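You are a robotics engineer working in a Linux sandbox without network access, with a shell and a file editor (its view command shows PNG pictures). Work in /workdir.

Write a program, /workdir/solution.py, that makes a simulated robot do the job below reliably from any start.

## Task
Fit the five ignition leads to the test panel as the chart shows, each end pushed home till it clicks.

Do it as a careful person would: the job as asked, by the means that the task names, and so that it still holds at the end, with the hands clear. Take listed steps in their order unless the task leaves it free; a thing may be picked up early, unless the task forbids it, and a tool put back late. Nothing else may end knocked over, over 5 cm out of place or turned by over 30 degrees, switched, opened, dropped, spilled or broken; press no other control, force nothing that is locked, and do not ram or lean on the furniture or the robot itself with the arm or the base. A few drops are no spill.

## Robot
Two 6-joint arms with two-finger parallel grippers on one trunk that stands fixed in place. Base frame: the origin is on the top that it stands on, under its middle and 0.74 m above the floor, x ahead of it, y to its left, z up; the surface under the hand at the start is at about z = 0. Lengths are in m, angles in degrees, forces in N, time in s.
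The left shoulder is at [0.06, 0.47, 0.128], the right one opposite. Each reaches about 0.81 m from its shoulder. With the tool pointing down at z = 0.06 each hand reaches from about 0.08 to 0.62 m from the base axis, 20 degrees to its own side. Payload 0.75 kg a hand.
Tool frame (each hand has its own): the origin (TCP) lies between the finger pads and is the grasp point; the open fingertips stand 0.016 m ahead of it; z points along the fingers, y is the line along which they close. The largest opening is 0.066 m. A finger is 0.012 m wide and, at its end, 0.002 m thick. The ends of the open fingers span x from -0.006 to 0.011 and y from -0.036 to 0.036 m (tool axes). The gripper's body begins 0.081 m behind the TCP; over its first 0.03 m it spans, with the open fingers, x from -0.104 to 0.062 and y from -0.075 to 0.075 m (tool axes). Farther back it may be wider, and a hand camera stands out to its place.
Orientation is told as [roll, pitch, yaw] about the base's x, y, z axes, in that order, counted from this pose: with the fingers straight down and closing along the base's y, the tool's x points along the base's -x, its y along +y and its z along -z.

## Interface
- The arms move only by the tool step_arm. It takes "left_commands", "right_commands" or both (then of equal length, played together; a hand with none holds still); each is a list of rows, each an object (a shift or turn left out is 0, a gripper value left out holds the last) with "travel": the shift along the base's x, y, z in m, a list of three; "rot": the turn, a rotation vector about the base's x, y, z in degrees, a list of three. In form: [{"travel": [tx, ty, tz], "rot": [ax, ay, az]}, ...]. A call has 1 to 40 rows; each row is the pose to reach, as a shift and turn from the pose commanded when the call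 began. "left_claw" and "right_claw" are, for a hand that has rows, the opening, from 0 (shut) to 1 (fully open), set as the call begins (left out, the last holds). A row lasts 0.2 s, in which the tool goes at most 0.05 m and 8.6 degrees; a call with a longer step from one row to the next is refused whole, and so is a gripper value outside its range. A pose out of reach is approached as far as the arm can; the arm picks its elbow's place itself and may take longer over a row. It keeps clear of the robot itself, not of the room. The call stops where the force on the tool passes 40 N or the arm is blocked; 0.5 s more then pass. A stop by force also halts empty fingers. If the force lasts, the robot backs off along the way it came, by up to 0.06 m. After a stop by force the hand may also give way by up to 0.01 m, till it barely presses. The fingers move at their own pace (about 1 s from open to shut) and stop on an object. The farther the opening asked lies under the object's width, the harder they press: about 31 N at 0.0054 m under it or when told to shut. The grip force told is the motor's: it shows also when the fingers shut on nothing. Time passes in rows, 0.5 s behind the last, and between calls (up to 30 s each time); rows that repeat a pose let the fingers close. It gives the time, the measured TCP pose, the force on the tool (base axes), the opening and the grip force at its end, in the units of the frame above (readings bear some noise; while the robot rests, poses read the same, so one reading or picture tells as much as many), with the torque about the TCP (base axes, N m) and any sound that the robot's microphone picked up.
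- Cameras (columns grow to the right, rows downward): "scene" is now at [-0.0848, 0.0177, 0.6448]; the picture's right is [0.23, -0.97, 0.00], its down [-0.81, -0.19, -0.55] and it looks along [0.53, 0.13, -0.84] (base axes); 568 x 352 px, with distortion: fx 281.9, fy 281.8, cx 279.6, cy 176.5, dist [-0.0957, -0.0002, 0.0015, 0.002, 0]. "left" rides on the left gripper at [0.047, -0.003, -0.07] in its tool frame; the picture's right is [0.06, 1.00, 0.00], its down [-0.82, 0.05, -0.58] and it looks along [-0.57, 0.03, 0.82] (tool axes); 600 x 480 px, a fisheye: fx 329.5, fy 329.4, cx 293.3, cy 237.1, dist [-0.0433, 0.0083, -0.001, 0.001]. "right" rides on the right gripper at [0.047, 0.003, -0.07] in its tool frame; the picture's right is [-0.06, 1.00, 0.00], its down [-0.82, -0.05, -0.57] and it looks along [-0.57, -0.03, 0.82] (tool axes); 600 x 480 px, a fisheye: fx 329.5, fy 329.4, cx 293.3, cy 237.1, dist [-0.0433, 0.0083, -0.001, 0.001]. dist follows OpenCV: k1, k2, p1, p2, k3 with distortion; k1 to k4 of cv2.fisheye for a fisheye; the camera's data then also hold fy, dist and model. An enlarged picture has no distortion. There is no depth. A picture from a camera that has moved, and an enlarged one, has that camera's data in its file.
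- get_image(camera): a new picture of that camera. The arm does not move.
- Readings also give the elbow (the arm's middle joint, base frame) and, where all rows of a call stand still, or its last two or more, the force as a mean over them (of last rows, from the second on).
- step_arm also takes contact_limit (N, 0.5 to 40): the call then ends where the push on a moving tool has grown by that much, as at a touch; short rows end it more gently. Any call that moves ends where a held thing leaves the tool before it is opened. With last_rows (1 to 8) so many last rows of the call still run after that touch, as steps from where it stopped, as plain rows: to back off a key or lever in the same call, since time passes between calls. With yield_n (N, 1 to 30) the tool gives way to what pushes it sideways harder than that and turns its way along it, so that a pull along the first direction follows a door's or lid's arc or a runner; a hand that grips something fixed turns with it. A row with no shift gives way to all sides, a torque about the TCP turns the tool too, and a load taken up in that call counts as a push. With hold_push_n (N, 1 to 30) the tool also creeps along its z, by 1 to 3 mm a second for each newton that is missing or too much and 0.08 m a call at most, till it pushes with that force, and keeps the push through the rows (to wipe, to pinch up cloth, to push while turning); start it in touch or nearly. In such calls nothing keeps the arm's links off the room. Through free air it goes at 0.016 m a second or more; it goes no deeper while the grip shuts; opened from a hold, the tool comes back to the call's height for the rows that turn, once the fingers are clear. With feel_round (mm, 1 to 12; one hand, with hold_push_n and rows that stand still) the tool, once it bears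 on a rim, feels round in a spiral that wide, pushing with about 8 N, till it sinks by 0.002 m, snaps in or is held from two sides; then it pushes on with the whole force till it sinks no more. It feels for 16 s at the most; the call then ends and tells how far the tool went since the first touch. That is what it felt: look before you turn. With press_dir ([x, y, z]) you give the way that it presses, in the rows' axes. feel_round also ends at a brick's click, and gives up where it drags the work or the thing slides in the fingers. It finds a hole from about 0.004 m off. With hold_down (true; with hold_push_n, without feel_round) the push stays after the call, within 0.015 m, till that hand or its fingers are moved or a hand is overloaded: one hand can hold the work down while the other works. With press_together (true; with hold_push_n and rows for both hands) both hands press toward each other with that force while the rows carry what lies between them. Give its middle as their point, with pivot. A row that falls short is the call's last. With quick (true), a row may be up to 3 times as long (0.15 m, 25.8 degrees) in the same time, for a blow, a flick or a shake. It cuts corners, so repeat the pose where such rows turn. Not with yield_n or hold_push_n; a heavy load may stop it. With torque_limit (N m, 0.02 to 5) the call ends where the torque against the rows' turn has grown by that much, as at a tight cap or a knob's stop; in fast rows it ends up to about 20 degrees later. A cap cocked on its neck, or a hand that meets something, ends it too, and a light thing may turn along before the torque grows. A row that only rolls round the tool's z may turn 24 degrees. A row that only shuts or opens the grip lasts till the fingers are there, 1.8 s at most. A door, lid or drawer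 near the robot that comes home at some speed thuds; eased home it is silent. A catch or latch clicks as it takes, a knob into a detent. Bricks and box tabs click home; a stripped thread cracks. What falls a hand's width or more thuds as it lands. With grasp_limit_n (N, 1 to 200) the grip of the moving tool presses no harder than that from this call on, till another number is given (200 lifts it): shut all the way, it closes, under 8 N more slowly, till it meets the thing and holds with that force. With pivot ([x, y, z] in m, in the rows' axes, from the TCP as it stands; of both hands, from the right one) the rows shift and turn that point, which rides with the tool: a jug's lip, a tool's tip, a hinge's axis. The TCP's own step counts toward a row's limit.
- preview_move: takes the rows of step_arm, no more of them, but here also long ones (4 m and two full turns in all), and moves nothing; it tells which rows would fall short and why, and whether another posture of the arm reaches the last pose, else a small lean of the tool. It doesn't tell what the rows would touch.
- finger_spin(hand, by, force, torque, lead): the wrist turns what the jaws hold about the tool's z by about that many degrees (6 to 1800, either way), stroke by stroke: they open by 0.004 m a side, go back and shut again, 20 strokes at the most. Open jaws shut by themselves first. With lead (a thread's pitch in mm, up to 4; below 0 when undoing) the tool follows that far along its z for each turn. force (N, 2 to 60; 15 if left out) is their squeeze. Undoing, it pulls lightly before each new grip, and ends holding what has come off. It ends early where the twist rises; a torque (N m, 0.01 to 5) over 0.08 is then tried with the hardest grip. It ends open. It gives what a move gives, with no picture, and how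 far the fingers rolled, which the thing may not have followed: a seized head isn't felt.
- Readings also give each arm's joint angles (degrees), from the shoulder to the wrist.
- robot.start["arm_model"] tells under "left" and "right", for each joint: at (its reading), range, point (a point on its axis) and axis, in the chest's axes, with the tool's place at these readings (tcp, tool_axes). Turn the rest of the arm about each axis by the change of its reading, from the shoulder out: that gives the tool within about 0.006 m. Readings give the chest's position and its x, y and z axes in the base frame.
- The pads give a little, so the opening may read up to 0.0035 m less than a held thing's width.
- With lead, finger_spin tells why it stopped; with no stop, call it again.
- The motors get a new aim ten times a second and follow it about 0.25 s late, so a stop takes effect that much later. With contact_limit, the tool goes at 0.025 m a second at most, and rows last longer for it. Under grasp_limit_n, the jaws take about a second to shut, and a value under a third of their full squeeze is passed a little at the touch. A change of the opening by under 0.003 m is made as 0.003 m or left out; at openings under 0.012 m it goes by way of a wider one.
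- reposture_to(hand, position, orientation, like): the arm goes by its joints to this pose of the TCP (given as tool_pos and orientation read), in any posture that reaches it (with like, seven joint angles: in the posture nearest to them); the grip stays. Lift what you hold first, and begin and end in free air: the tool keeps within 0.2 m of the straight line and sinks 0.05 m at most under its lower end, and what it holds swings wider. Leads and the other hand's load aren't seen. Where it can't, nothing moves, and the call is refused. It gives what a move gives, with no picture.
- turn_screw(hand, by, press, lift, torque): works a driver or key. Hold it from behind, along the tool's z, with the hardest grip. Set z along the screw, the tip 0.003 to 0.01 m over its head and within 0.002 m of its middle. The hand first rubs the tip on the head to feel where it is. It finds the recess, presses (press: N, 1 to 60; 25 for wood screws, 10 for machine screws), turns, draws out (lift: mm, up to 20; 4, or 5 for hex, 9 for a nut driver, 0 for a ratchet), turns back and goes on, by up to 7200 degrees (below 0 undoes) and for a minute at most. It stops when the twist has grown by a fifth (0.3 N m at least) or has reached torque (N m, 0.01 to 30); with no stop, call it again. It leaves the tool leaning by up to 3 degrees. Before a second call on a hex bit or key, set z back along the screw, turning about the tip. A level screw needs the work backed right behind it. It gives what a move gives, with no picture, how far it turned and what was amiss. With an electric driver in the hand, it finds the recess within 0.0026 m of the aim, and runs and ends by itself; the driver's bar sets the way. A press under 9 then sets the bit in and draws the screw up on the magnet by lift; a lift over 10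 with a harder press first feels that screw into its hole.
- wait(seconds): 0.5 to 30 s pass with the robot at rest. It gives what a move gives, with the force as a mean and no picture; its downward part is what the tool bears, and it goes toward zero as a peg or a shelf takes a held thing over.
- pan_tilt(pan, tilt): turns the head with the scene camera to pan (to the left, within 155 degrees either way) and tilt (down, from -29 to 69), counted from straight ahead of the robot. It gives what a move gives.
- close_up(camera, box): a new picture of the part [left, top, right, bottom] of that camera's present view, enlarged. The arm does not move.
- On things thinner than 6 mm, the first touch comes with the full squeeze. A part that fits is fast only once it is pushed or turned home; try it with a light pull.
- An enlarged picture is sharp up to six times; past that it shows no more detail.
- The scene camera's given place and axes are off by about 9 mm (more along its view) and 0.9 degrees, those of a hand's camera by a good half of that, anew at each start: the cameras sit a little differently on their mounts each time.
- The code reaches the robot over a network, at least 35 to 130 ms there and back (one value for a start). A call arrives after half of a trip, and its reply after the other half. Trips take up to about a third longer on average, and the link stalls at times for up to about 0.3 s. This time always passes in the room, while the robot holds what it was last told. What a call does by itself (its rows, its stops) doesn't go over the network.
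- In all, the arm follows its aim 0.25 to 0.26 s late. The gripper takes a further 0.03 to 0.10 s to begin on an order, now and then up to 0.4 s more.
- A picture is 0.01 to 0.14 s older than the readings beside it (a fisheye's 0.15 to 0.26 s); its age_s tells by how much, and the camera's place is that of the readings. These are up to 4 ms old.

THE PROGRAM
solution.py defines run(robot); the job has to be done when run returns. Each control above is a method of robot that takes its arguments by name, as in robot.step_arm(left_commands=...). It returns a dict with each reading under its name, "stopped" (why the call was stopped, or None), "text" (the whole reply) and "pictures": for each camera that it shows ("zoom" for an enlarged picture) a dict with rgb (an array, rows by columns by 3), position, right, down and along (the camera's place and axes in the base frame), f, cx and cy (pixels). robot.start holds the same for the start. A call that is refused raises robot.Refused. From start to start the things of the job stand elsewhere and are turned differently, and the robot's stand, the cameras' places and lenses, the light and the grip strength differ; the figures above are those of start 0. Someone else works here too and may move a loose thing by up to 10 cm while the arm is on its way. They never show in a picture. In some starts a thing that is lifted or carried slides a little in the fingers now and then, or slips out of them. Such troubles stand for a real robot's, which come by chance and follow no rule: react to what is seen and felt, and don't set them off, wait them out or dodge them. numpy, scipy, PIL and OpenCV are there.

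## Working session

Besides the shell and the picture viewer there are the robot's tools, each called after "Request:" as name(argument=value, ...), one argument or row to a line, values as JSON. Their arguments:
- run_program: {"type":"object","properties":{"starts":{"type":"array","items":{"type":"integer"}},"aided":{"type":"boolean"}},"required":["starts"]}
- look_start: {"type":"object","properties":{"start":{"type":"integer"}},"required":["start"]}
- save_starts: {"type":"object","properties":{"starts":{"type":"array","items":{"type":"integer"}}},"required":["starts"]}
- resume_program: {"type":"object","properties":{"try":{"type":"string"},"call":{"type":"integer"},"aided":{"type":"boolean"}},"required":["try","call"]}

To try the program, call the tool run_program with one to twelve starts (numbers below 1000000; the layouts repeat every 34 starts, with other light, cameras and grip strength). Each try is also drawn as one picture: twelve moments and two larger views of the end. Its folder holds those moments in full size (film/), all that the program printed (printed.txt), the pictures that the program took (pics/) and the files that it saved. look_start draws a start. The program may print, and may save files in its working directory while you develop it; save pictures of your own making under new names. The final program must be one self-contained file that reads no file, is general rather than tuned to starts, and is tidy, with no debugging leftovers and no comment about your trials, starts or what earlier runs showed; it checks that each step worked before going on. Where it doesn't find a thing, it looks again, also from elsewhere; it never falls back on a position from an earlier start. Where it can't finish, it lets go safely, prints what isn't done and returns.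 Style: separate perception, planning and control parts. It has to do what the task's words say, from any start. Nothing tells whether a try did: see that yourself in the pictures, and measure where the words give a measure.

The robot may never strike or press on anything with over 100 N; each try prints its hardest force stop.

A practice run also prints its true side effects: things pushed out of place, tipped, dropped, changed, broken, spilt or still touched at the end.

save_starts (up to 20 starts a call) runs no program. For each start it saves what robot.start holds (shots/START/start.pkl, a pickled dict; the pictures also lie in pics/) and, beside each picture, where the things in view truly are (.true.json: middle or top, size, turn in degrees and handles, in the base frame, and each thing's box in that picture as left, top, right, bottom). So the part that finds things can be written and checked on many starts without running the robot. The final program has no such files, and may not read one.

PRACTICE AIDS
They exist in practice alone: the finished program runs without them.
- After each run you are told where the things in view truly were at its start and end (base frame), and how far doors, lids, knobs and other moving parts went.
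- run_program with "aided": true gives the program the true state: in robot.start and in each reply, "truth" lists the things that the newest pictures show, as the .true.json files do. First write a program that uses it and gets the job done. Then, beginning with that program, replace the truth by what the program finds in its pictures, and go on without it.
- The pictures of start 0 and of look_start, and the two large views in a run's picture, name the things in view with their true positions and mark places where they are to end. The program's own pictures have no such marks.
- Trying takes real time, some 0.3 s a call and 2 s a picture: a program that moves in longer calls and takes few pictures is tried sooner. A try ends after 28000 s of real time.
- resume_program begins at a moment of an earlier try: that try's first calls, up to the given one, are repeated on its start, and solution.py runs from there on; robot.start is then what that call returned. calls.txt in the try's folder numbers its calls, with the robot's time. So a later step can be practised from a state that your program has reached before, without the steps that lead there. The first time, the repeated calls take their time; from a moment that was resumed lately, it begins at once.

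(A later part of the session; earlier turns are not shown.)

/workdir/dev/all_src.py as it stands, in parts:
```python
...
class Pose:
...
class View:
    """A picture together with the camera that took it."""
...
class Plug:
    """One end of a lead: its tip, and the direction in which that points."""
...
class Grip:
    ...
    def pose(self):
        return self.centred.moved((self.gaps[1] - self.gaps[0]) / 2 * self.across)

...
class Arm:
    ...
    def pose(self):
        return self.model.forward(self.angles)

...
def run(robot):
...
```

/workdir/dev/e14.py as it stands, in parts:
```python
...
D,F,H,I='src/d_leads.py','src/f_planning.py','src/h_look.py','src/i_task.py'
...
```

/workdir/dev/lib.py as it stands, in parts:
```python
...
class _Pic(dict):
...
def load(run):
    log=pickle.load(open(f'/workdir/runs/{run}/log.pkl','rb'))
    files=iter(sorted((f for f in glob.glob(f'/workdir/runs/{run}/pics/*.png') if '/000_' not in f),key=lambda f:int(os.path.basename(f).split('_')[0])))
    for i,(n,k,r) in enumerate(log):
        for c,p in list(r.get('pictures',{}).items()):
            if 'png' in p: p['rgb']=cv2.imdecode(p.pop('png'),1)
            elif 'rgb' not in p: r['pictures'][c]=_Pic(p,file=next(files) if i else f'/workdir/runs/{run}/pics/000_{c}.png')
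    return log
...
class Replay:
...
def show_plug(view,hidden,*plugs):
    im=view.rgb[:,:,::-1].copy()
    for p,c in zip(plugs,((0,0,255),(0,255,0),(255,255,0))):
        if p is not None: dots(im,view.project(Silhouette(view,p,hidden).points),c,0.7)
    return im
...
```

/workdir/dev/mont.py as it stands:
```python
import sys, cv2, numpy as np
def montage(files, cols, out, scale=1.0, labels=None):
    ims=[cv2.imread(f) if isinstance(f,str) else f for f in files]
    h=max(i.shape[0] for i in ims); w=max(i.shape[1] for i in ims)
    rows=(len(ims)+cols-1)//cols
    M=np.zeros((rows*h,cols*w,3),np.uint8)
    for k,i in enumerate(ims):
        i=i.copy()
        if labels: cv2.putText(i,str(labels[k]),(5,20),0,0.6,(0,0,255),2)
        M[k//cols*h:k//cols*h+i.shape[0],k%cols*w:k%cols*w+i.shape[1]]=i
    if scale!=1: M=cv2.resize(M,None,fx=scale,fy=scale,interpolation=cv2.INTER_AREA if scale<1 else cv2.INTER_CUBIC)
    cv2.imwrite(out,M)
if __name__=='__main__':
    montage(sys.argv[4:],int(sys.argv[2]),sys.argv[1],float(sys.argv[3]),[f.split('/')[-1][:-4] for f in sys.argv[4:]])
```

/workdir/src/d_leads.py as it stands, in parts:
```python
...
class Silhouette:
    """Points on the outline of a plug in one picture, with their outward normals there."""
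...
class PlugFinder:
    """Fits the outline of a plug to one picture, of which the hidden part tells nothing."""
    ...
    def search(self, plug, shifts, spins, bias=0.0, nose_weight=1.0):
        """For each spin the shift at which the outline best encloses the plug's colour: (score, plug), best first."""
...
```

Request:
run_program(
  starts=[398,466,500,471,505,534],
)

```text
start 398: the program ran to its end; ended at 1083 s after 619 calls; force stops 0; side effects: none; picture: runs/045_start398/film.png
truly, at the start (base frame, m): orange plug lead middle [0.105, 0.22, 0.003]; orange tower plug middle [0.217, 0.169, 0.008], turned -124.0 degrees; spark plug boot middle [0.193, 0.134, 0.009], turned -124.0 degrees; orange plug lead middle [0.242, 0.212, 0.007]; orange tower plug middle [0.339, 0.271, 0.008], turned -53.0 degrees; spark plug boot middle [0.364, 0.237, 0.009], turned -53.0 degrees; orange plug lead middle [0.344, 0.201, 0.008]; orange tower plug middle [0.435, 0.274, 0.008], turned -57.0 degrees; spark plug boot middle [0.458, 0.238, 0.009], turned -58.0 degrees; orange plug lead middle [0.309, -0.364, 0.003]; orange tower plug middle [0.417, -0.422, 0.008], turned -128.0 degrees; spark plug boot middle [0.391, -0.455, 0.009], turned -128.0 degrees; grey coil lead middle [0.106, -0.25, 0.003]; grey tower plug middle [0.224, -0.275, 0.008], turned -112.0 degrees; grey tower plug middle [0.208, -0.314, 0.008], turned -112.0 degrees
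truly, at the end (base frame, m): orange plug lead middle [0.22, -0.068, 0.079]; orange tower plug middle [0.324, -0.135, 0.107], turned -91.0 degrees; spark plug boot middle [0.328, 0.001, 0.062], turned -89.0 degrees; orange plug lead middle [0.224, -0.038, 0.043]; orange tower plug middle [0.324, -0.114, 0.049], turned -91.0 degrees; spark plug boot middle [0.327, 0.043, 0.062], turned -89.0 degrees; orange plug lead middle [0.226, -0.007, 0.066]; orange tower plug middle [0.324, -0.096, 0.088], turned -92.0 degrees; spark plug boot middle [0.328, 0.085, 0.062], turned -89.0 degrees; orange plug lead middle [0.218, -0.092, 0.046]; orange tower plug middle [0.324, -0.154, 0.067], turned -91.0 degrees; spark plug boot middle [0.328, -0.041, 0.062], turned -89.0 degrees; grey coil lead middle [0.214, -0.164, 0.054]; grey tower plug middle [0.324, -0.213, 0.07], turned -90.0 degrees; grey tower plug middle [0.324, -0.125, 0.078], turned -89.0 degrees; short shaft middle [0.27, -0.767, 0.046], turned -90.0 degrees
Setback at socket white: the plug is not seen between the fingers
Setback at socket white: the plug is not seen between the fingers
Setback at socket white: the plug has turned in the fingers so that its nose is hidden
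Setback at socket white: the plug is not seen between the fingers
Setback at socket white: the plug has turned in the fingers so that its nose is hidden
Sockets 1 and white seem to hold two different leads.
All five leads are fitted.
real 1338 s, in calls 1234 s, cpu 103 s

start 466: the program ran to its end; ended at 3071 s after 1492 calls; force stops 1, the hardest at 41 N; side effects: ign lead0 is still touched; picture: runs/045_start466/film.png
truly, at the start (base frame, m): orange plug lead middle [0.105, 0.22, 0.003]; orange tower plug middle [0.217, 0.169, 0.008], turned -124.0 degrees; spark plug boot middle [0.193, 0.134, 0.009], turned -124.0 degrees; orange plug lead middle [0.242, 0.212, 0.007]; orange tower plug middle [0.339, 0.271, 0.008], turned -53.0 degrees; spark plug boot middle [0.364, 0.237, 0.009], turned -53.0 degrees; orange plug lead middle [0.344, 0.201, 0.008]; orange tower plug middle [0.435, 0.274, 0.008], turned -57.0 degrees; spark plug boot middle [0.458, 0.238, 0.009], turned -58.0 degrees; orange plug lead middle [0.309, -0.364, 0.003]; orange tower plug middle [0.417, -0.422, 0.008], turned -128.0 degrees; spark plug boot middle [0.391, -0.455, 0.009], turned -128.0 degrees; grey coil lead middle [0.106, -0.25, 0.003]; grey tower plug middle [0.224, -0.275, 0.008], turned -112.0 degrees; grey tower plug middle [0.208, -0.314, 0.008], turned -112.0 degrees
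truly, at the end (base frame, m): orange plug lead middle [0.148, 0.037, 0.051]; orange tower plug middle [0.047, -0.042, 0.009], turned -173.0 degrees; spark plug boot middle [0.328, 0.001, 0.062], turned 89.0 degrees; orange plug lead middle [0.226, -0.038, 0.037]; orange tower plug middle [0.324, -0.114, 0.049], turned -92.0 degrees; spark plug boot middle [0.328, 0.043, 0.062], turned -89.0 degrees; orange plug lead middle [0.224, -0.093, 0.062]; orange tower plug middle [0.324, -0.135, 0.107], turned -89.0 degrees; spark plug boot middle [0.193, 0.039, 0.021], turned 135.0 degrees; orange plug lead middle [0.219, -0.093, 0.039]; orange tower plug middle [0.323, -0.154, 0.067], turned -92.0 degrees; spark plug boot middle [0.328, -0.041, 0.062], turned -89.0 degrees; grey coil lead middle [0.213, -0.166, 0.055]; grey tower plug middle [0.324, -0.213, 0.07], turned -90.0 degrees; grey tower plug middle [0.324, -0.125, 0.078], turned -89.0 degrees; short shaft middle [0.27, -0.767, 0.046], turned -90.0 degrees
Setback at socket 4: the plug is no longer where it was seen
Setback at socket 4: the plug is no longer where it was seen
Setback at socket 4: the plug is no longer where it was seen
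Setback at socket white: the plug has turned in the fingers so that its nose is hidden
Setback at socket white: the plug has turned in the fingers so that its nose is hidden
Setback at socket 1: the plug is not seen between the fingers
Setback at socket 1: the fingers have not caught the plug alone
Setback at socket white: the fingers have not caught the plug alone
Setback at socket 3: the plug is no longer where it was seen
Setback at socket 3: the plug is no longer where it was seen
Setback at socket 3: the plug is no longer where it was seen
Setback at socket 3: the plug is no longer where it was seen
Setback at socket 3: the plug is no longer where it was seen
Setback at socket 3: the plug is no longer where it was seen
Setback at socket 3: the plug is no longer where it was seen
Setback at socket 3: the plug is no longer where it was seen
Setback at socket 3: the plug is no longer where it was seen
Setback at socket 3: the plug is no longer where it was seen
Setback at socket 3: the plug is no longer where it was seen
Sockets 1 and white seem to hold two different leads.
Setback at socket 3: the plug is no longer where it was seen
Setback at socket yellow: the plug does not come out of socket 3
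Setback at socket 3: the plug is no longer where it was seen
Setback at socket 3: the fingers have not caught the plug alone
Sockets 1 and white seem to hold two different leads.
Setback at socket yellow: the plug has turned in the fingers so that its nose is hidden
Setback at socket 1: the fingers have not caught the plug alone
Setback at socket 1: the plug is no longer where it was seen
Setback at socket 1: the plug is no longer where it was seen
Setback at socket 1: the plug is no longer where it was seen
Setback at socket 1: the plug is no longer where it was seen
Setback at socket 1: the plug is no longer where it was seen
Setback at socket 1: the plug is no longer where it was seen
Setback at socket 1: the plug is no longer where it was seen
Setback at socket 1: the plug is no longer where it was seen
Setback at socket 1: the plug is no longer where it was seen
Setback at socket 1: the plug is no longer where it was seen
Not done: no plug is home in 1, white.
real 3813 s, in calls 3472 s, cpu 352 s

start 500: the program ran to its end; ended at 677 s after 369 calls; force stops 0; side effects: none; picture: runs/045_start500/film.png
truly, at the start (base frame, m): orange plug lead middle [0.105, 0.22, 0.003]; orange tower plug middle [0.216, 0.169, 0.008], turned -124.0 degrees; spark plug boot middle [0.193, 0.134, 0.009], turned -124.0 degrees; orange plug lead middle [0.242, 0.213, 0.007]; orange tower plug middle [0.339, 0.271, 0.008], turned -53.0 degrees; spark plug boot middle [0.364, 0.237, 0.009], turned -53.0 degrees; orange plug lead middle [0.344, 0.201, 0.008]; orange tower plug middle [0.435, 0.274, 0.008], turned -57.0 degrees; spark plug boot middle [0.458, 0.238, 0.009], turned -58.0 degrees; orange plug lead middle [0.309, -0.363, 0.003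]; orange tower plug middle [0.417, -0.422, 0.008], turned -128.0 degrees; spark plug boot middle [0.391, -0.455, 0.009], turned -128.0 degrees; grey coil lead middle [0.106, -0.249, 0.003]; grey tower plug middle [0.224, -0.275, 0.008], turned -112.0 degrees; grey tower plug middle [0.208, -0.314, 0.008], turned -112.0 degrees
truly, at the end (base frame, m): orange plug lead middle [0.22, -0.067, 0.079]; orange tower plug middle [0.324, -0.135, 0.107], turned -92.0 degrees; spark plug boot middle [0.328, 0.001, 0.062], turned -89.0 degrees; orange plug lead middle [0.224, -0.038, 0.043]; orange tower plug middle [0.324, -0.114, 0.049], turned -90.0 degrees; spark plug boot middle [0.328, 0.043, 0.062], turned -89.0 degrees; orange plug lead middle [0.224, -0.006, 0.064]; orange tower plug middle [0.323, -0.095, 0.088], turned -92.0 degrees; spark plug boot middle [0.328, 0.085, 0.062], turned -89.0 degrees; orange plug lead middle [0.217, -0.095, 0.045]; orange tower plug middle [0.324, -0.154, 0.067], turned -91.0 degrees; spark plug boot middle [0.328, -0.041, 0.062], turned -89.0 degrees; grey coil lead middle [0.214, -0.165, 0.055]; grey tower plug middle [0.324, -0.213, 0.07], turned -90.0 degrees; grey tower plug middle [0.324, -0.125, 0.078], turned -90.0 degrees; short shaft middle [0.27, -0.767, 0.046], turned -90.0 degrees
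Setback at socket white: the plug has turned in the fingers so that its nose is hidden
Setback at socket white: the plug is no longer where it was seen
All five leads are fitted.
real 803 s, in calls 738 s, cpu 63 s

start 471: the program ran to its end; ended at 768 s after 439 calls; force stops 0; side effects: none; picture: runs/045_start471/film.png
truly, at the start (base frame, m): orange plug lead middle [0.234, 0.24, 0.007]; orange tower plug middle [0.349, 0.201, 0.007], turned -118.0 degrees; spark plug boot middle [0.332, 0.164, 0.008], turned -118.0 degrees; orange plug lead middle [0.104, 0.292, 0.005]; orange tower plug middle [0.227, 0.282, 0.008], turned -104.0 degrees; spark plug boot middle [0.215, 0.243, 0.009], turned -103.0 degrees; orange plug lead middle [0.251, 0.306, 0.004]; orange tower plug middle [0.365, 0.318, 0.008], turned -80.0 degrees; spark plug boot middle [0.372, 0.276, 0.009], turned -80.0 degrees; orange plug lead middle [0.274, -0.446, 0.003]; orange tower plug middle [0.383, -0.389, 0.008], turned -72.0 degrees; spark plug boot middle [0.396, -0.429, 0.009], turned -72.0 degrees; grey coil lead middle [0.238, -0.227, 0.003]; grey tower plug middle [0.351, -0.271, 0.008], turned -121.0 degrees; grey tower plug middle [0.329, -0.307, 0.008], turned -121.0 degrees
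truly, at the end (base frame, m): orange plug lead middle [0.228, -0.006, 0.06]; orange tower plug middle [0.324, -0.095, 0.088], turned -92.0 degrees; spark plug boot middle [0.328, 0.085, 0.062], turned -89.0 degrees; orange plug lead middle [0.223, -0.034, 0.042]; orange tower plug middle [0.323, -0.114, 0.049], turned -91.0 degrees; spark plug boot middle [0.328, 0.043, 0.062], turned -89.0 degrees; orange plug lead middle [0.221, -0.068, 0.083]; orange tower plug middle [0.324, -0.135, 0.107], turned -90.0 degrees; spark plug boot middle [0.328, 0.001, 0.062], turned -90.0 degrees; orange plug lead middle [0.217, -0.094, 0.048]; orange tower plug middle [0.324, -0.154, 0.067], turned -90.0 degrees; spark plug boot middle [0.328, -0.041, 0.062], turned -90.0 degrees; grey coil lead middle [0.214, -0.164, 0.055]; grey tower plug middle [0.324, -0.213, 0.07], turned -90.0 degrees; grey tower plug middle [0.324, -0.125, 0.078], turned -90.0 degrees; short shaft middle [0.27, -0.767, 0.046], turned -90.0 degrees
All five leads are fitted.
real 895 s, in calls 834 s, cpu 59 s

start 505: the program ran to its end; ended at 660 s after 377 calls; force stops 0; side effects: none; picture: runs/045_start505/film.png
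truly, at the start (base frame, m): orange plug lead middle [0.234, 0.24, 0.007]; orange tower plug middle [0.349, 0.201, 0.007], turned -118.0 degrees; spark plug boot middle [0.332, 0.164, 0.008], turned -118.0 degrees; orange plug lead middle [0.104, 0.292, 0.005]; orange tower plug middle [0.227, 0.282, 0.008], turned -104.0 degrees; spark plug boot middle [0.215, 0.243, 0.009], turned -103.0 degrees; orange plug lead middle [0.251, 0.306, 0.004]; orange tower plug middle [0.365, 0.318, 0.008], turned -80.0 degrees; spark plug boot middle [0.372, 0.276, 0.009], turned -80.0 degrees; orange plug lead middle [0.274, -0.446, 0.003]; orange tower plug middle [0.383, -0.389, 0.008], turned -72.0 degrees; spark plug boot middle [0.396, -0.429, 0.009], turned -72.0 degrees; grey coil lead middle [0.238, -0.227, 0.003]; grey tower plug middle [0.351, -0.271, 0.008], turned -121.0 degrees; grey tower plug middle [0.329, -0.307, 0.008], turned -121.0 degrees
truly, at the end (base frame, m): orange plug lead middle [0.229, -0.007, 0.059]; orange tower plug middle [0.324, -0.095, 0.089], turned -91.0 degrees; spark plug boot middle [0.328, 0.085, 0.062], turned -89.0 degrees; orange plug lead middle [0.223, -0.034, 0.042]; orange tower plug middle [0.324, -0.114, 0.049], turned -92.0 degrees; spark plug boot middle [0.328, 0.043, 0.062], turned -90.0 degrees; orange plug lead middle [0.22, -0.068, 0.082]; orange tower plug middle [0.323, -0.135, 0.107], turned -92.0 degrees; spark plug boot middle [0.328, 0.001, 0.062], turned -90.0 degrees; orange plug lead middle [0.217, -0.093, 0.046]; orange tower plug middle [0.324, -0.154, 0.067], turned -90.0 degrees; spark plug boot middle [0.328, -0.041, 0.062], turned -90.0 degrees; grey coil lead middle [0.213, -0.165, 0.055]; grey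 tower plug middle [0.324, -0.213, 0.07], turned -90.0 degrees; grey tower plug middle [0.324, -0.125, 0.078], turned -89.0 degrees; short shaft middle [0.27, -0.767, 0.046], turned -90.0 degrees
All five leads are fitted.
real 782 s, in calls 724 s, cpu 57 s

start 534: the program ran to its end; ended at 641 s after 351 calls; force stops 0; side effects: none; picture: runs/045_start534/film.png
truly, at the start (base frame, m): orange plug lead middle [0.105, 0.22, 0.003]; orange tower plug middle [0.216, 0.169, 0.008], turned -124.0 degrees; spark plug boot middle [0.193, 0.134, 0.009], turned -124.0 degrees; orange plug lead middle [0.242, 0.213, 0.007]; orange tower plug middle [0.339, 0.271, 0.008], turned -53.0 degrees; spark plug boot middle [0.364, 0.237, 0.009], turned -53.0 degrees; orange plug lead middle [0.344, 0.201, 0.008]; orange tower plug middle [0.435, 0.274, 0.008], turned -57.0 degrees; spark plug boot middle [0.458, 0.238, 0.009], turned -58.0 degrees; orange plug lead middle [0.309, -0.363, 0.003]; orange tower plug middle [0.417, -0.422, 0.008], turned -128.0 degrees; spark plug boot middle [0.391, -0.455, 0.009], turned -128.0 degrees; grey coil lead middle [0.106, -0.249, 0.003]; grey tower plug middle [0.224, -0.275, 0.008], turned -112.0 degrees; grey tower plug middle [0.208, -0.314, 0.008], turned -112.0 degrees
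truly, at the end (base frame, m): orange plug lead middle [0.22, -0.068, 0.078]; orange tower plug middle [0.324, -0.136, 0.107], turned -91.0 degrees; spark plug boot middle [0.328, 0.001, 0.062], turned -89.0 degrees; orange plug lead middle [0.224, -0.038, 0.043]; orange tower plug middle [0.324, -0.114, 0.049], turned -92.0 degrees; spark plug boot middle [0.328, 0.043, 0.062], turned -89.0 degrees; orange plug lead middle [0.226, -0.008, 0.064]; orange tower plug middle [0.324, -0.095, 0.088], turned -91.0 degrees; spark plug boot middle [0.328, 0.085, 0.062], turned -89.0 degrees; orange plug lead middle [0.216, -0.095, 0.046]; orange tower plug middle [0.324, -0.154, 0.067], turned -91.0 degrees; spark plug boot middle [0.327, -0.041, 0.062], turned -90.0 degrees; grey coil lead middle [0.214, -0.165, 0.055]; grey tower plug middle [0.324, -0.213, 0.07], turned -90.0 degrees; grey tower plug middle [0.324, -0.125, 0.078], turned -89.0 degrees; short shaft middle [0.27, -0.767, 0.046], turned -90.0 degrees
Setback at socket white: the plug has turned in the fingers so that its nose is hidden
All five leads are fitted.
real 755 s, in calls 697 s, cpu 57 s
```

```bash
cd /workdir && for s in 534 500 398 466; do echo == $s; grep -v -E "rating|wiggle|push|pull| set |sighted|down|off |gap " runs/045_start$s/notes.txt | awk '/ boot 1 | orange white/ && !p {p=1} p{print; n++} /boot 3|orange yellow/ && p{exit} n>62{exit}' | cut -c1-130; done
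```

```text
== 534
[204] left boot 1 [158.9 381.2   8.5] 31  -0.6
[206]   lying [-2.6 -4.2  3.5] 1 [453.  221.1  12. ]
[206]   grip 26 0 0.044 [5. 5.] 0.0 -0.55 
[209]   shut 0.0155
[212]   held 0.0155 [ 0.3 -0.2  1.1] [0.1 0.7 0.3]
[215]   held 0.0155 [-0.1  0.3  0. ] [-0.2 -0.1 -0.4]
[215]   fit 1 0 0.0 0 0
[231] survey 0 2 plugs [0] [30.7]
[231] left orange white [ 18.1 249.6   7.5] -2  2.1
[233]   lying [-3.9 -1.8  8.8] 2 [316.6 113.3  16.3]
[235]   lying [-0.9 -0.   0.9] -2 [315.7 113.3  17.2]
[235]   grip 40 -18 0.031 [5. 5.] 0.0 4.22 
[239]   shut 0.0125
[242]   held 0.0125 [-8.7  0.3  9.8] [-0.2 11.7 -0.2]
[244] SETBACK the plug has turned in the fingers so that its nose is hidden
[248] survey 0 2 plugs [1] [30.4]
[248] left orange white [ 18.4 246.6   7.5] -4  6.3
[250]   lying [-7.1 -2.   9.9] -176 [313.8 111.   17.4]
[253]   lying [3.8 0.3 0.1] 177 [317.7 111.3  17.5]
[255]   lying [-1.6 -0.  -0.2] 0 [316.  111.3  17.3]
[255]   grip 33 -18 0.031 [5. 5.] 0.0 4.82 
[259]   shut 0.0129
[262]   held 0.0129 [-1.5  0.4 -0.9] [-0.4 -0.9 -0.6]
[265]   held 0.0129 [-0.3  0.   0.4] [ 0.  -0.2  0.1]
[265]   no sighting None
[265]   fit white 15 0.09 0 0
[283] survey 0 2 plugs [2] []
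[283] left boot 3 [-111.   243.     8.5] -34  7.7
== 500
[224] left boot 1 [159.2 380.7   8.5] 30  -0.6
[226]   lying [-3.9 -2.7  2.9] 1 [445.3 229.7  11.4]
[226]   grip 26 0 0.044 [5. 5.] 0.0 -0.55 
[229]   shut 0.0155
[232]   held 0.0155 [ 0.1 -0.4  1.1] [0.2 0.6 0.5]
[235]   held 0.0155 [-0.1  0.3 -0. ] [-0.2 -0.2 -0.3]
[235]   fit 1 0 0.0 0 0
[250] survey 0 3 plugs [28, 1] [29.5]
[250] left orange white [ 17.1 254.9   7.5] 3  1.9
[252]   lying [-4.9 -1.7  7.3] 0 [309.  123.2  14.8]
[254]   lying [ 0.6 -0.2  1.8] 0 [309.6 123.   16.6]
[254]   grip 40 -18 0.031 [5. 5.] 0.0 3.29 
[257]   shut 0.0127
[260]   held 0.0127 [-1.7  0.2  2.4] [-0.4 11.2 -0.5]
[262] SETBACK the plug has turned in the fingers so that its nose is hidden
[266] survey 0 3 plugs [2, 23] [8.]
[266] left orange white [-82.1 247.4   7.5] -3  0.1
[270] SETBACK the plug is no longer where it was seen
[274] survey 0 3 plugs [28, 7] [23.6]
[274] left orange white [ 14.9 254.8   7.5] 1  5.0
[276]   lying [-2.6 -1.6  7. ] 1 [309.1 124.1  14.5]
[278]   lying [0.  0.3 0.5] 0 [309.1 124.4  15. ]
[278]   grip 33 -18 0.031 [5. 5.] 0.0 2.18 
[282]   shut 0.0127
[285]   held 0.0127 [-2.7  0.2 -1. ] [-0.3 -0.7 -0.4]
[288]   held 0.0127 [-0.2  0.1  0.1] [-0.  -0.3 -0. ]
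[288]   fit white 15 0.09 0 0
[308] survey 0 2 plugs [2] []
[308] left boot 3 [-110.7  243.3    8.5] -33  7.7
== 398
[233] left boot 1 [159.5 381.8   8.5] 30  -0.5
[235]   lying [-4.  -5.   3.2] 2 [459.9 236.1  11.7]
[235]   grip 26 0 0.044 [5. 5.] 0.0 -0.54 
[238]   shut 0.0155
[241]   held 0.0155 [0.4 0.1 1. ] [-0.   0.4 -0.1]
[244]   held 0.0155 [ 0.   0.2 -0.1] [-0.1 -0.  -0.3]
[244]   fit 1 0 0.0 0 0
[261] survey 0 2 plugs [1] [30.3]
[261] left orange white [ 19.  248.1   7.5] -3  2.1
[263]   lying [-6.5 -2.2  9.7] 2 [324.7 125.2  17.2]
[265]   lying [-0.   0.1  0.6] 0 [324.7 125.3  17.8]
[265]   grip 40 -18 0.031 [5. 5.] 0.0 4.17 
[268]   shut 0.0128
[280] SETBACK the plug is not seen between the fingers
[284] survey 0 3 plugs [28, 3] [27.8]
[284] left orange white [ 17.5 255.3   7.5] -1  4.9
[286]   lying [-3.9 -1.8  7.6] 1 [325.8 132.   15.1]
[288]   lying [ 0.  -0.4  1.1] 0 [325.8 131.6  16.2]
[288]   grip 40 -18 0.031 [5. 5.] 0.0 2.39 
[291]   shut 0.0128
[303] SETBACK the plug is not seen between the fingers
[307] survey 0 3 plugs [28, 7] [24.2]
[307] left orange white [ 17.7 255.9   7.5] -2  4.9
[309]   lying [-4.1 -1.3  7.8] 3 [325.8 133.4  15.3]
[311]   lying [-0.2 -0.5  0.4] 0 [325.6 132.9  15.7]
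[311]   grip 40 -18 0.031 [5. 5.] 0.0 2.34 
[315]   shut 0.0128
[318]   held 0.0128 [-4.4  0.4  5.3] [-0.2 10.  -0.2]
[320] SETBACK the plug has turned in the fingers so that its nose is hidden
[324] survey 0 2 plugs [0] [30.7]
[324] left orange white [ 19.6 245.2   7.5] -7  6.3
[326]   lying [-8.3 -1.8  9.4] 3 [323.7 124.6  16.9]
[328]   lying [ 0.7 -0.1  0.5] 0 [324.4 124.5  17.4]
[330]   lying [ 0.7 -0.3  0.3] 0 [325.2 124.2  17.8]
[330]   grip 40 -18 0.031 [5. 5.] 0.0 4.48 
[333]   shut 0.0128
[345] SETBACK the plug is not seen between the fingers
[349] survey 0 3 plugs [28, 6] [24.5]
[349] left UNPLUG 1 0
[353]    at [22.9  0.4 -0.2] [-0.1 -0. ] [-2.1  3.   0.8] 
[372] survey 0 4 plugs [3, 2] []
[373]     cross 0.85 -1.8
[374]     cross 0.98 -2.4
[374]   crossing [ -5.6 441.6] [-109.9  244.6] -3.8
[374] left boot 1 [ -5.6 441.6   8.5] 29  3.4
[376]   lying [-3.5 -3.1  1.3] -1 [294.4 297.2   9.8]
[376]   grip 26 0 0.044 [5. 5.] 0.0 3.42 
[379]   shut 0.0151
[382]   held 0.0151 [0.2 0.4 0. ] [-0.2 -0.7 -0.4]
[385]   held 0.0146 [-0.1  0.2 -0.2] [-0.1 -1.1 -0.3]
[385]   fit 1 0 0.0 0 0
[401] survey 0 2 plugs [-1] [31.8]
[401] left orange white [ 21.2 244.3   7.5] -9  2.0
[403]   lying [-9.5 -3.7 13.6] 2 [324.3 122.8  21.1]
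[405]   lying [-1.6  2.   1.5] 3 [322.7 124.9  22.6]
[407]   lying [ 0.6  0.1 -0.1] 0 [323.3 125.   22.5]
[407]   grip 40 -18 0.031 [5. 5.] 0.0 4.65 
[410]   shut 0.0137
[413]   held 0.0137 [-3.5  0.8  3. ] [-0.6 11.8 -0.7]
[415] SETBACK the plug has turned in the fingers so that its nose is hidden
[419] survey 0 1 plugs [] [0.]
[423] survey 1 2 plugs [3] [28.1]
[423] left orange white [-91.2 277.3   7.5] 12  1.5
== 466
[339] left boot 1 [158.8 381.3   8.5] 29  -0.5
[341]   lying [-4.2 -4.7  3.4] 2 [453.3 235.7  11.9]
[341]   grip 26 0 0.044 [5. 5.] 0.0 -0.55 
[344]   shut 0.0154
[347]   held 0.0154 [-0.6  0.4  1.2] [-0.2  0.3 -0.5]
[350]   held 0.0154 [-0.   0.2 -0. ] [-0.1 -0.1 -0.2]
[350]   fit 1 0 0.0 0 0
[366] survey 0 3 plugs [2, 2] [29.2]
[366] left orange white [ 18.2 253.4   7.5] 0  1.8
[368]   lying [-4.4 -2.1  7.9] 0 [317.7 131.4  15.4]
[370]   lying [0.1 0.4 0.3] 0 [317.8 131.8  15.7]
[370]   grip 40 -18 0.031 [5. 5.] 0.0 3.26 
[373]   shut 0.0127
[376]   held 0.0127 [-4.3  0.3  6.5] [-0.2 11.9 -0.3]
[378] SETBACK the plug has turned in the fingers so that its nose is hidden
[382] survey 0 2 plugs [2] [29.3]
[382] left orange white [ 18.9 251.1   7.5] -2  5.9
[384]   lying [-4.4 -1.8  8. ] 1 [318.4 130.4  15.5]
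[386]   lying [ 0.1 -1.8  1.3] 0 [318.5 128.6  16.8]
[386]   grip 33 -18 0.031 [5. 5.] 0.0 3.72 
[389]   shut 0.0127
[392]   held 0.0127 [-1.7 -0.2 -0.2] [ 0.2 -0.1  0.3]
[395]   held 0.0127 [4.3 0.2 2.6] [-0.6 18.1 -0.8]
[397] SETBACK the plug has turned in the fingers so that its nose is hidden
[402] survey 0 3 plugs [2, -1] [32.2]
[402] left UNPLUG 1 0
[406]    at [22.   0.   0.1] [0.  0.2] [ 0.  -1.7  2.8] 
[426] survey 0 3 plugs [6] []
[430] survey 1 4 plugs [6, 2] []
[431]     cross 0.37 2.6
[432]     cross 0.45 1.7
[432]   crossing [ 62.4 304.8] [-104.7  252.6] 1.7
[432] left boot 1 [-104.7  252.6    8.5] -28  12.3
[434]   lying [-0.3  2.5  0.5] -2 [191.5 155.3   9. ]
[434]   grip 26 0 0.044 [5. 5.] 0.0 10.79 
[437]   shut 0.0146
[449] SETBACK the plug is not seen between the fingers
[453] survey 0 4 plugs [2, 22] []
[454]     cross 0.69 -1.2
[455]     cross 0.36 -0.9
[456]     cross 0.42 0.3
[457]     cross 0.6 -2.9
[458]     cross 0.72 -1.9
[458]   crossing [-47.1 368.9] [ 50.8 504.9] -5.0
[458] left boot 1 [-47.1 368.9   8.5] 28  7.4
[460]   lying [-5.9 -5.4  7.2] -1 [245.  226.6  15.7]
[460]   grip 26 0 0.041 [0. 5.] 0.0 7.43 
[464]   shut 0.0038
[469] SETBACK the fingers have not caught the plug alone
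[473] survey 0 4 plugs [2, 7] []
[474]     cross 0.86 -1.6
[474]   crossing [-53.2 360.3] [ 53.5 492.4] -1.6
[474] left boot 1 [-53.2 360.3   8.5] 21  5.8
[476]   lying [-3.  -3.6  2.4] 1 [239.7 224.2  10.9]
[476]   grip 26 0 0.041 [5. 5.] 0.02 6.03 
[479]   shut 0.0154
[482]   held 0.0154 [ 0.1  0.3 -1.1] [-0.2 -0.3 -0.4]
[485]   held 0.0154 [-0.   0.3  0. ] [-0.1 -0.  -0.3]
[485]   fit 1 0 0.0 0 0
[501] survey 0 3 plugs [7, 0] [30.9]
[502]     cross 0.92 1.5
[503]     cross 0.99 -2.3
[503]   crossing [-21.  317.5] [ 51.7 484.1] -0.5
```

```bash
cd /workdir && cat dev/pics.py dev/logproxy.py; cat dev/hv2.py | head -50; cat dev/lib.py | head -40
```

```text
import sys; sys.path.insert(0,'/workdir/dev')
from lib import *
# pics.py cols scale run:a-b run:a,b ...
ims=[];lab=[]
for spec in sys.argv[3:]:
    run,sel=spec.split(':'); log=load(run); idx=[]
    for part in sel.split(','):
        a,*b=part.split('-'); idx+=range(int(a),int(b[0] if b else a)+1)
    for i in idx:
        if i<len(log) and log[i][2].get('pictures'): ims.append(view_of(log[i][2]).rgb[:,:,::-1].copy()); lab.append(i)
montage(ims,int(sys.argv[1]),'view/m1.png',float(sys.argv[2]),lab)


import pickle as _pickle, traceback as _tb, time as _time
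np.set_printoptions(precision=1,suppress=True,linewidth=200)
class _Proxy:
    def __init__(s,robot):
        s._r=robot; s.Refused=robot.Refused; s.start=robot.start; s.log=[('start',{},s._pack(robot.start))]; s.inside=0
    def _pack(s,r):
        r=dict(r); r['pictures']={c:{k:v for k,v in p.items() if k!='rgb'} for c,p in r.get('pictures',{}).items()}
        return r
    def __getattr__(s,name):
        def f(**k):
            t=_time.time(); r=getattr(s._r,name)(**k); s.inside+=_time.time()-t; s.log.append((name,k,s._pack(r)))
            if len(s.log)%40==0: _pickle.dump(s.log,open('log.pkl','wb'))
            return r
        return f
_run=run
_P=None
_LINES=open('notes.txt','w',buffering=1)
def note(*words):
    print('[%d]'%(len(_P.log)-1),*[round(w,4) if isinstance(w,float) else w for w in words],file=_LINES)
def run(robot):
    global _P
    _P=_Proxy(robot); t=_time.time()
    try: _run(_P)
    except Exception:
        print(_tb.format_exc()[-700:]); note(_tb.format_exc())
    finally:
        _pickle.dump(_P.log,open('log.pkl','wb')); print('real %.0f s, in calls %.0f s, cpu %.0f s'%(_time.time()-t,_P.inside,_time.process_time()))
import sys; sys.path.insert(0,'/workdir/dev')
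from lib import *
import lib
ims=[]
for spec in sys.argv[1:]:
    run,call=spec.split(':')
    h=next(h for h in pickle.load(open(f'/workdir/dev/sv/hover_{run}.pkl','rb')) if h['call']==int(call))
    v=View(lib._Pic(h['pic']),Pose(*h['pose'])); hid=cv2.imdecode(h['hidden'],0); F=PlugFinder(v,hid)
    got=[]; _r=F.refine
    F.refine=lambda p,d:(got.append(_r(p,d)),got[-1])[1]
    p=F.lying(Plug(*h['guess']),h['slack'])
    for s,q in got[:8]: print(round(s,2),q.middle*1000,q.axis)
    ims.append(show_plug(v,hid,got[0][1],max(got,key=lambda g:g[0])[1]))
montage(ims,3,'/workdir/view/m1.png',1.0)
import sys,pickle,glob,os,json
sys.path.insert(0,'/workdir/dev')
exec(compile(''.join(open(f).read() for f in sorted(glob.glob('/workdir/src/[a-y]*.py'))),'/workdir/dev/all_src.py','exec'))
open('/workdir/dev/all_src.py','w').write(''.join(open(f).read() for f in sorted(glob.glob('/workdir/src/[a-y]*.py'))))
from mont import montage
np.set_printoptions(precision=2,suppress=True,linewidth=200)
def tool(r,h): return Pose(np.array(r[h+'_tool_pos']),Rotation.from_euler('xyz',r[h+'_orientation'],degrees=True).as_matrix()@TOOL_DOWN)
def dots(im,px,col=(0,255,0),r=0.9):
    for q in np.asarray(px).reshape(-1,2):
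        if np.all(np.abs(q)<5000): cv2.circle(im,tuple(int(a) for a in q*16),int(r*16),col,-1,cv2.LINE_AA,4)
class _Pic(dict):
    def __missing__(s,k):
        if k=='rgb': return np.ascontiguousarray(cv2.imread(s['file'])[:,:,::-1])
        raise KeyError(k)
def load(run):
    log=pickle.load(open(f'/workdir/runs/{run}/log.pkl','rb'))
    files=iter(sorted((f for f in glob.glob(f'/workdir/runs/{run}/pics/*.png') if '/000_' not in f),key=lambda f:int(os.path.basename(f).split('_')[0])))
    for i,(n,k,r) in enumerate(log):
        for c,p in list(r.get('pictures',{}).items()):
            if 'png' in p: p['rgb']=cv2.imdecode(p.pop('png'),1)
            elif 'rgb' not in p: r['pictures'][c]=_Pic(p,file=next(files) if i else f'/workdir/runs/{run}/pics/000_{c}.png')
    return log
class Done(BaseException): pass
class Replay:
    class Refused(Exception): pass
    def __init__(s,run,stop=None): s.log=load(run); s.start=s.log[0][2]; s.i=0; s.stop=stop or len(s.log)-1
    def __getattr__(s,name):
        def f(**k):
            if s.i>=s.stop: raise Done()
            s.i+=1; n,kk,r=s.log[s.i]
            if n!=name: print('DIVERGED at',s.i,n,name); raise Done()
            return r
        return f
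def show_plug(view,hidden,*plugs):
    im=view.rgb[:,:,::-1].copy()
    for p,c in zip(plugs,((0,0,255),(0,255,0),(255,255,0))):
        if p is not None: dots(im,view.project(Silhouette(view,p,hidden).points),c,0.7)
    return im
def view_of(r): return View(list(r['pictures'].values())[0])
```

```bash
cd /workdir && python dev/pics.py 3 0.62 045_start534:235,242,262 045_start466:376,392,395
```

```text
(no output)
```

View /workdir/view/m1.png

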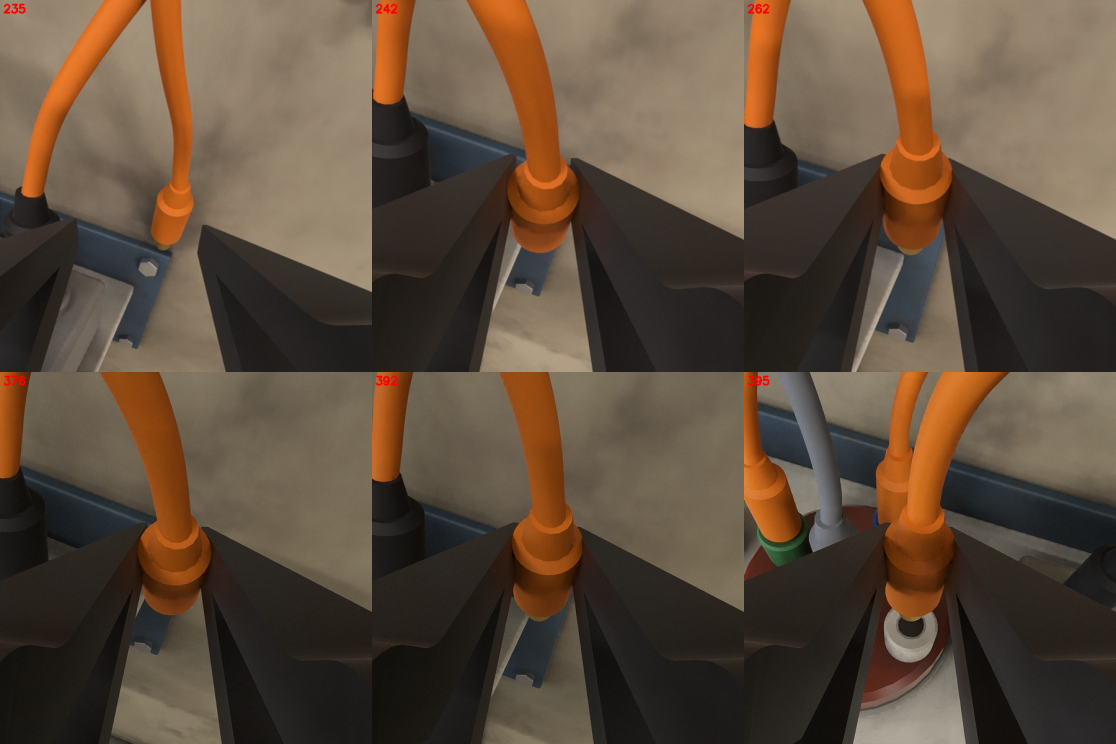

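```bash
cd /workdir && ls dev/sv | sed 's/_.*//' | sort | uniq -c; cat > dev/hcap.py <<'E'
import sys; sys.path.insert(0,'/workdir/dev')
from lib import *
import lib
lib.note=lambda *a:None
for spec in sys.argv[1:]:
    run,*stop=spec.split(':')
    R=Replay(run,int(stop[0]) if stop else None); out=[]
    _h=PlugFinder.held
    def held(self,guess):
        p=_h(self,guess)
        out.append(dict(call=R.i,pic=dict(list(R.log[R.i][2]['pictures'].values())[0]),pose=(self.view.pose.p,self.view.pose.R),hidden=cv2.imencode('.png',self.hidden)[1],guess=(guess.kind,guess.tip,guess.axis),got=p and (p.kind,p.tip,p.axis)))
        return p
    PlugFinder.held=held
    try: lib.run(R)
    except Done: pass
    PlugFinder.held=_h
    pickle.dump(out,open(f'/workdir/dev/sv/held_{run}.pkl','wb')); print(run,len(out),R.i)
E
(timeout 550 python dev/hcap.py 045_start534 045_start398 045_start500 045_start471 | grep -v Setback &  timeout 550 python dev/hcap.py 045_start466 | grep -v -E "Setback|Sockets"; wait)
```

```text
    388 031
    228 032
    182 033
    254 034
     39 036
     44 hover
All five leads are fitted.
045_start534 21 351
Sockets 1 and white seem to hold two different leads.
All five leads are fitted.
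045_start398 39 619
All five leads are fitted.
045_start500 21 369
All five leads are fitted.
045_start471 20 439
Not done: no plug is home in 1, white.
045_start466 37 1492
```

```bash
cd /workdir && cat > dev/hh.py <<'E'
import sys; sys.path.insert(0,'/workdir/dev')
from lib import *
import lib
lib.note=lambda *a:None
ims=[];lab=[]
pit=lambda p: round(np.degrees(np.arcsin(p.axis[2])),1)
for spec in sys.argv[1:]:
    run,call=spec.split(':')
    h=next(h for h in pickle.load(open(f'/workdir/dev/sv/held_{run}.pkl','rb')) if h['call']==int(call))
    v=View(lib._Pic(h['pic']),Pose(*h['pose'])); hid=cv2.imdecode(h['hidden'],0); F=PlugFinder(v,hid)
    got=[]; _r=F.refine
    F.refine=lambda p,d:(got.append((p,*_r(p,d))),got[-1][1:])[1]
    g=Plug(*h['guess']); p=F.held(g)
    print(spec,'guess',pit(g),'->',p and pit(p))
    for a,s,q in got: print('  ',pit(a),'->',pit(q),'share',round(s,2),'score',round(F.search(q,np.zeros((1,3)),np.zeros((1,3)))[0][0],2),(q.middle-g.middle)*1000,len(Silhouette(v,q,hid).points))
    ims.append(show_plug(v,hid,got[0][2],p)[120:480,100:460]); lab.append(spec[4:])
montage(ims,3,'/workdir/view/m1.png',1.0,lab)
E
python dev/hh.py 045_start534:242 045_start466:376 045_start466:395 045_start398:271 045_start398:413 045_start466:392
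```

```text
045_start534:242 guess 40.0 -> 51.8
   40.0 -> 40.6 share 0.28 score 0.21 [-4.55 -0.13  8.05] 34
   56.0 -> 56.0 share 0.0 score 0.24 [-9.   0.   1.5] 20
   52.0 -> 51.8 share 0.82 score 0.69 [-12.71   0.17   5.95] 78
   48.0 -> 47.7 share 0.47 score 0.51 [-7.95  0.24  1.2 ] 32
045_start466:376 guess 40.0 -> 51.9
   40.0 -> 43.0 share 0.0 score 0.24 [-2.33  0.14  3.72] 22
   52.0 -> 51.9 share 0.86 score 0.69 [-8.31  0.11  2.6 ] 79
   40.0 -> 40.0 share 0.0 score 0.5 [-2.   0.  -1.5] 21
   48.0 -> 47.8 share 0.0 score 0.47 [-3.06  0.14 -2.7 ] 27
045_start466:395 guess 32.9 -> 51.3
   32.9 -> 33.0 share 0.68 score 0.41 [-0.03  0.02  0.01] 42
   53.0 -> 51.3 share 0.85 score 0.6 [-1.53 -0.22 -3.83] 63
   28.9 -> 33.0 share 0.67 score 0.41 [-0.03  0.02  0.01] 43
   32.9 -> 33.0 share 0.68 score 0.41 [-0.04  0.02  0.02] 43
045_start398:271 guess 40.0 -> None
   40.0 -> 38.7 share 0.57 score 0.52 [-1.75  0.04  0.8 ] 38
   52.0 -> 49.4 share 0.6 score 0.57 [-5.47  0.41  2.18] 43
   56.0 -> 56.0 share 0.0 score 0.25 [-2.  0. -3.] 19
   40.0 -> 38.8 share 0.55 score 0.51 [-1.75  0.04  0.79] 37
045_start398:413 guess 40.0 -> 51.8
   40.0 -> 39.8 share 0.23 score 0.15 [ 2.13 -0.27 -2.3 ] 42
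   52.0 -> 51.8 share 0.8 score 0.67 [-7.51  0.34 -0.85] 78
   56.0 -> 56.0 share 0.0 score 0.21 [-9.   0.   1.5] 24
   48.0 -> 43.0 share 0.42 score 0.46 [-2.55  0.47 -4.29] 30
045_start466:392 guess 33.0 -> 32.9
   33.0 -> 32.9 share 0.63 score 0.52 [-1.67 -0.04 -0.11] 43
   53.1 -> 53.1 share 0.0 score 0.39 [-6.  0. -0.] 27
   29.0 -> 32.9 share 0.63 score 0.52 [-1.66 -0.04 -0.12] 43
   33.0 -> 32.9 share 0.65 score 0.52 [-1.65 -0.04 -0.14] 43
```

View /workdir/view/m1.png

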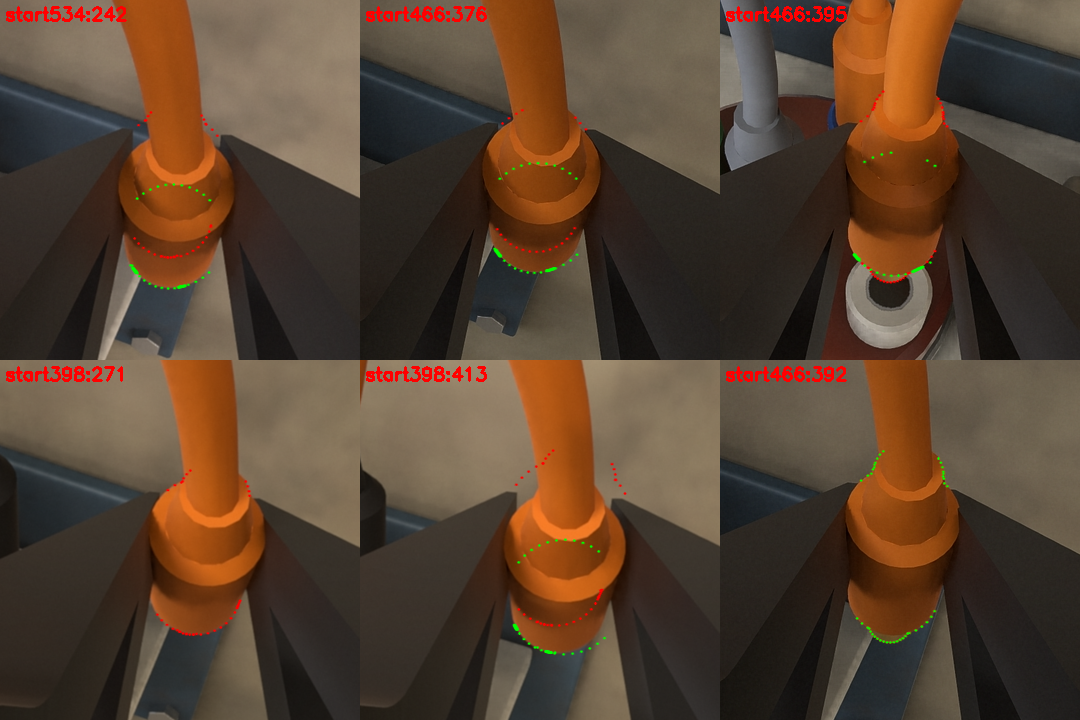

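```bash
cd /workdir && ls -d dev/src0*; cp -r src dev/src045; sed -i "s#glob.glob('/workdir/src/\[a-y\]\*.py')#glob.glob(os.environ.get('SRC','/workdir/src')+'/[a-y]*.py')#g" dev/lib.py; head -4 dev/lib.py | cut -c1-200; for r in 036 037 038 039 041 044; do echo $r $(ls runs/${r}_*/pics | wc -l); done; df -h /workdir | tail -1
```

```text
dev/src023
dev/src026
dev/src028
dev/src029
dev/src031
dev/src032
dev/src033
dev/src034
dev/src038
dev/src039
dev/src044
import sys,pickle,glob,os,json
sys.path.insert(0,'/workdir/dev')
exec(compile(''.join(open(f).read() for f in sorted(glob.glob(os.environ.get('SRC','/workdir/src')+'/[a-y]*.py'))),'/workdir/dev/all_src.py','exec'))
open('/workdir/dev/all_src.py','w').write(''.join(open(f).read() for f in sorted(glob.glob(os.environ.get('SRC','/workdir/src')+'/[a-y]*.py'))))
036 326
037 68
038 2299
039 2353
041 677
044 3281
/dev/vda        252G  7.0G   75G   9% /
```

```bash
cd /workdir && export OMP_NUM_THREADS=1 OPENBLAS_NUM_THREADS=1; (SRC=/workdir/dev/src044 python dev/hcap.py $(ls runs | grep ^044_) | grep _start &  SRC=/workdir/dev/src039 python dev/hcap.py $(ls runs | grep ^039_) | grep _start; SRC=/workdir/dev/src038 python dev/hcap.py $(ls runs | grep ^038_) | grep _start; wait) > /tmp/hcap.txt 2>&1; cat /tmp/hcap.txt | tr '\n' ';'
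```

```text
Still running in the background as job /tmp/bash_jobs.1000/15fbcf0aa310 (pid 13276).
```

```bash
cd /workdir && ls dev/sv/held_* | wc -l; cat /tmp/hcap.txt | tr '\n' ';'
```

```text
39
039_start317 20 328;039_start318 21 403;039_start319 20 391;039_start320 20 338;039_start321 20 360;039_start322 20 347;039_start323 21 337;039_start324 25 673;039_start325 22 338;039_start327 22 355;039_start328 20 325;039_start329 20 354;044_start376 20 394;044_start386 20 469;044_start389 20 359;044_start392 22 438;044_start394 20 360;044_start398 66 1753;044_start401 20 338;044_start402 20 349;044_start405 20 330;044_start426 22 437;044_start435 20 335;044_start437 20 388;
```

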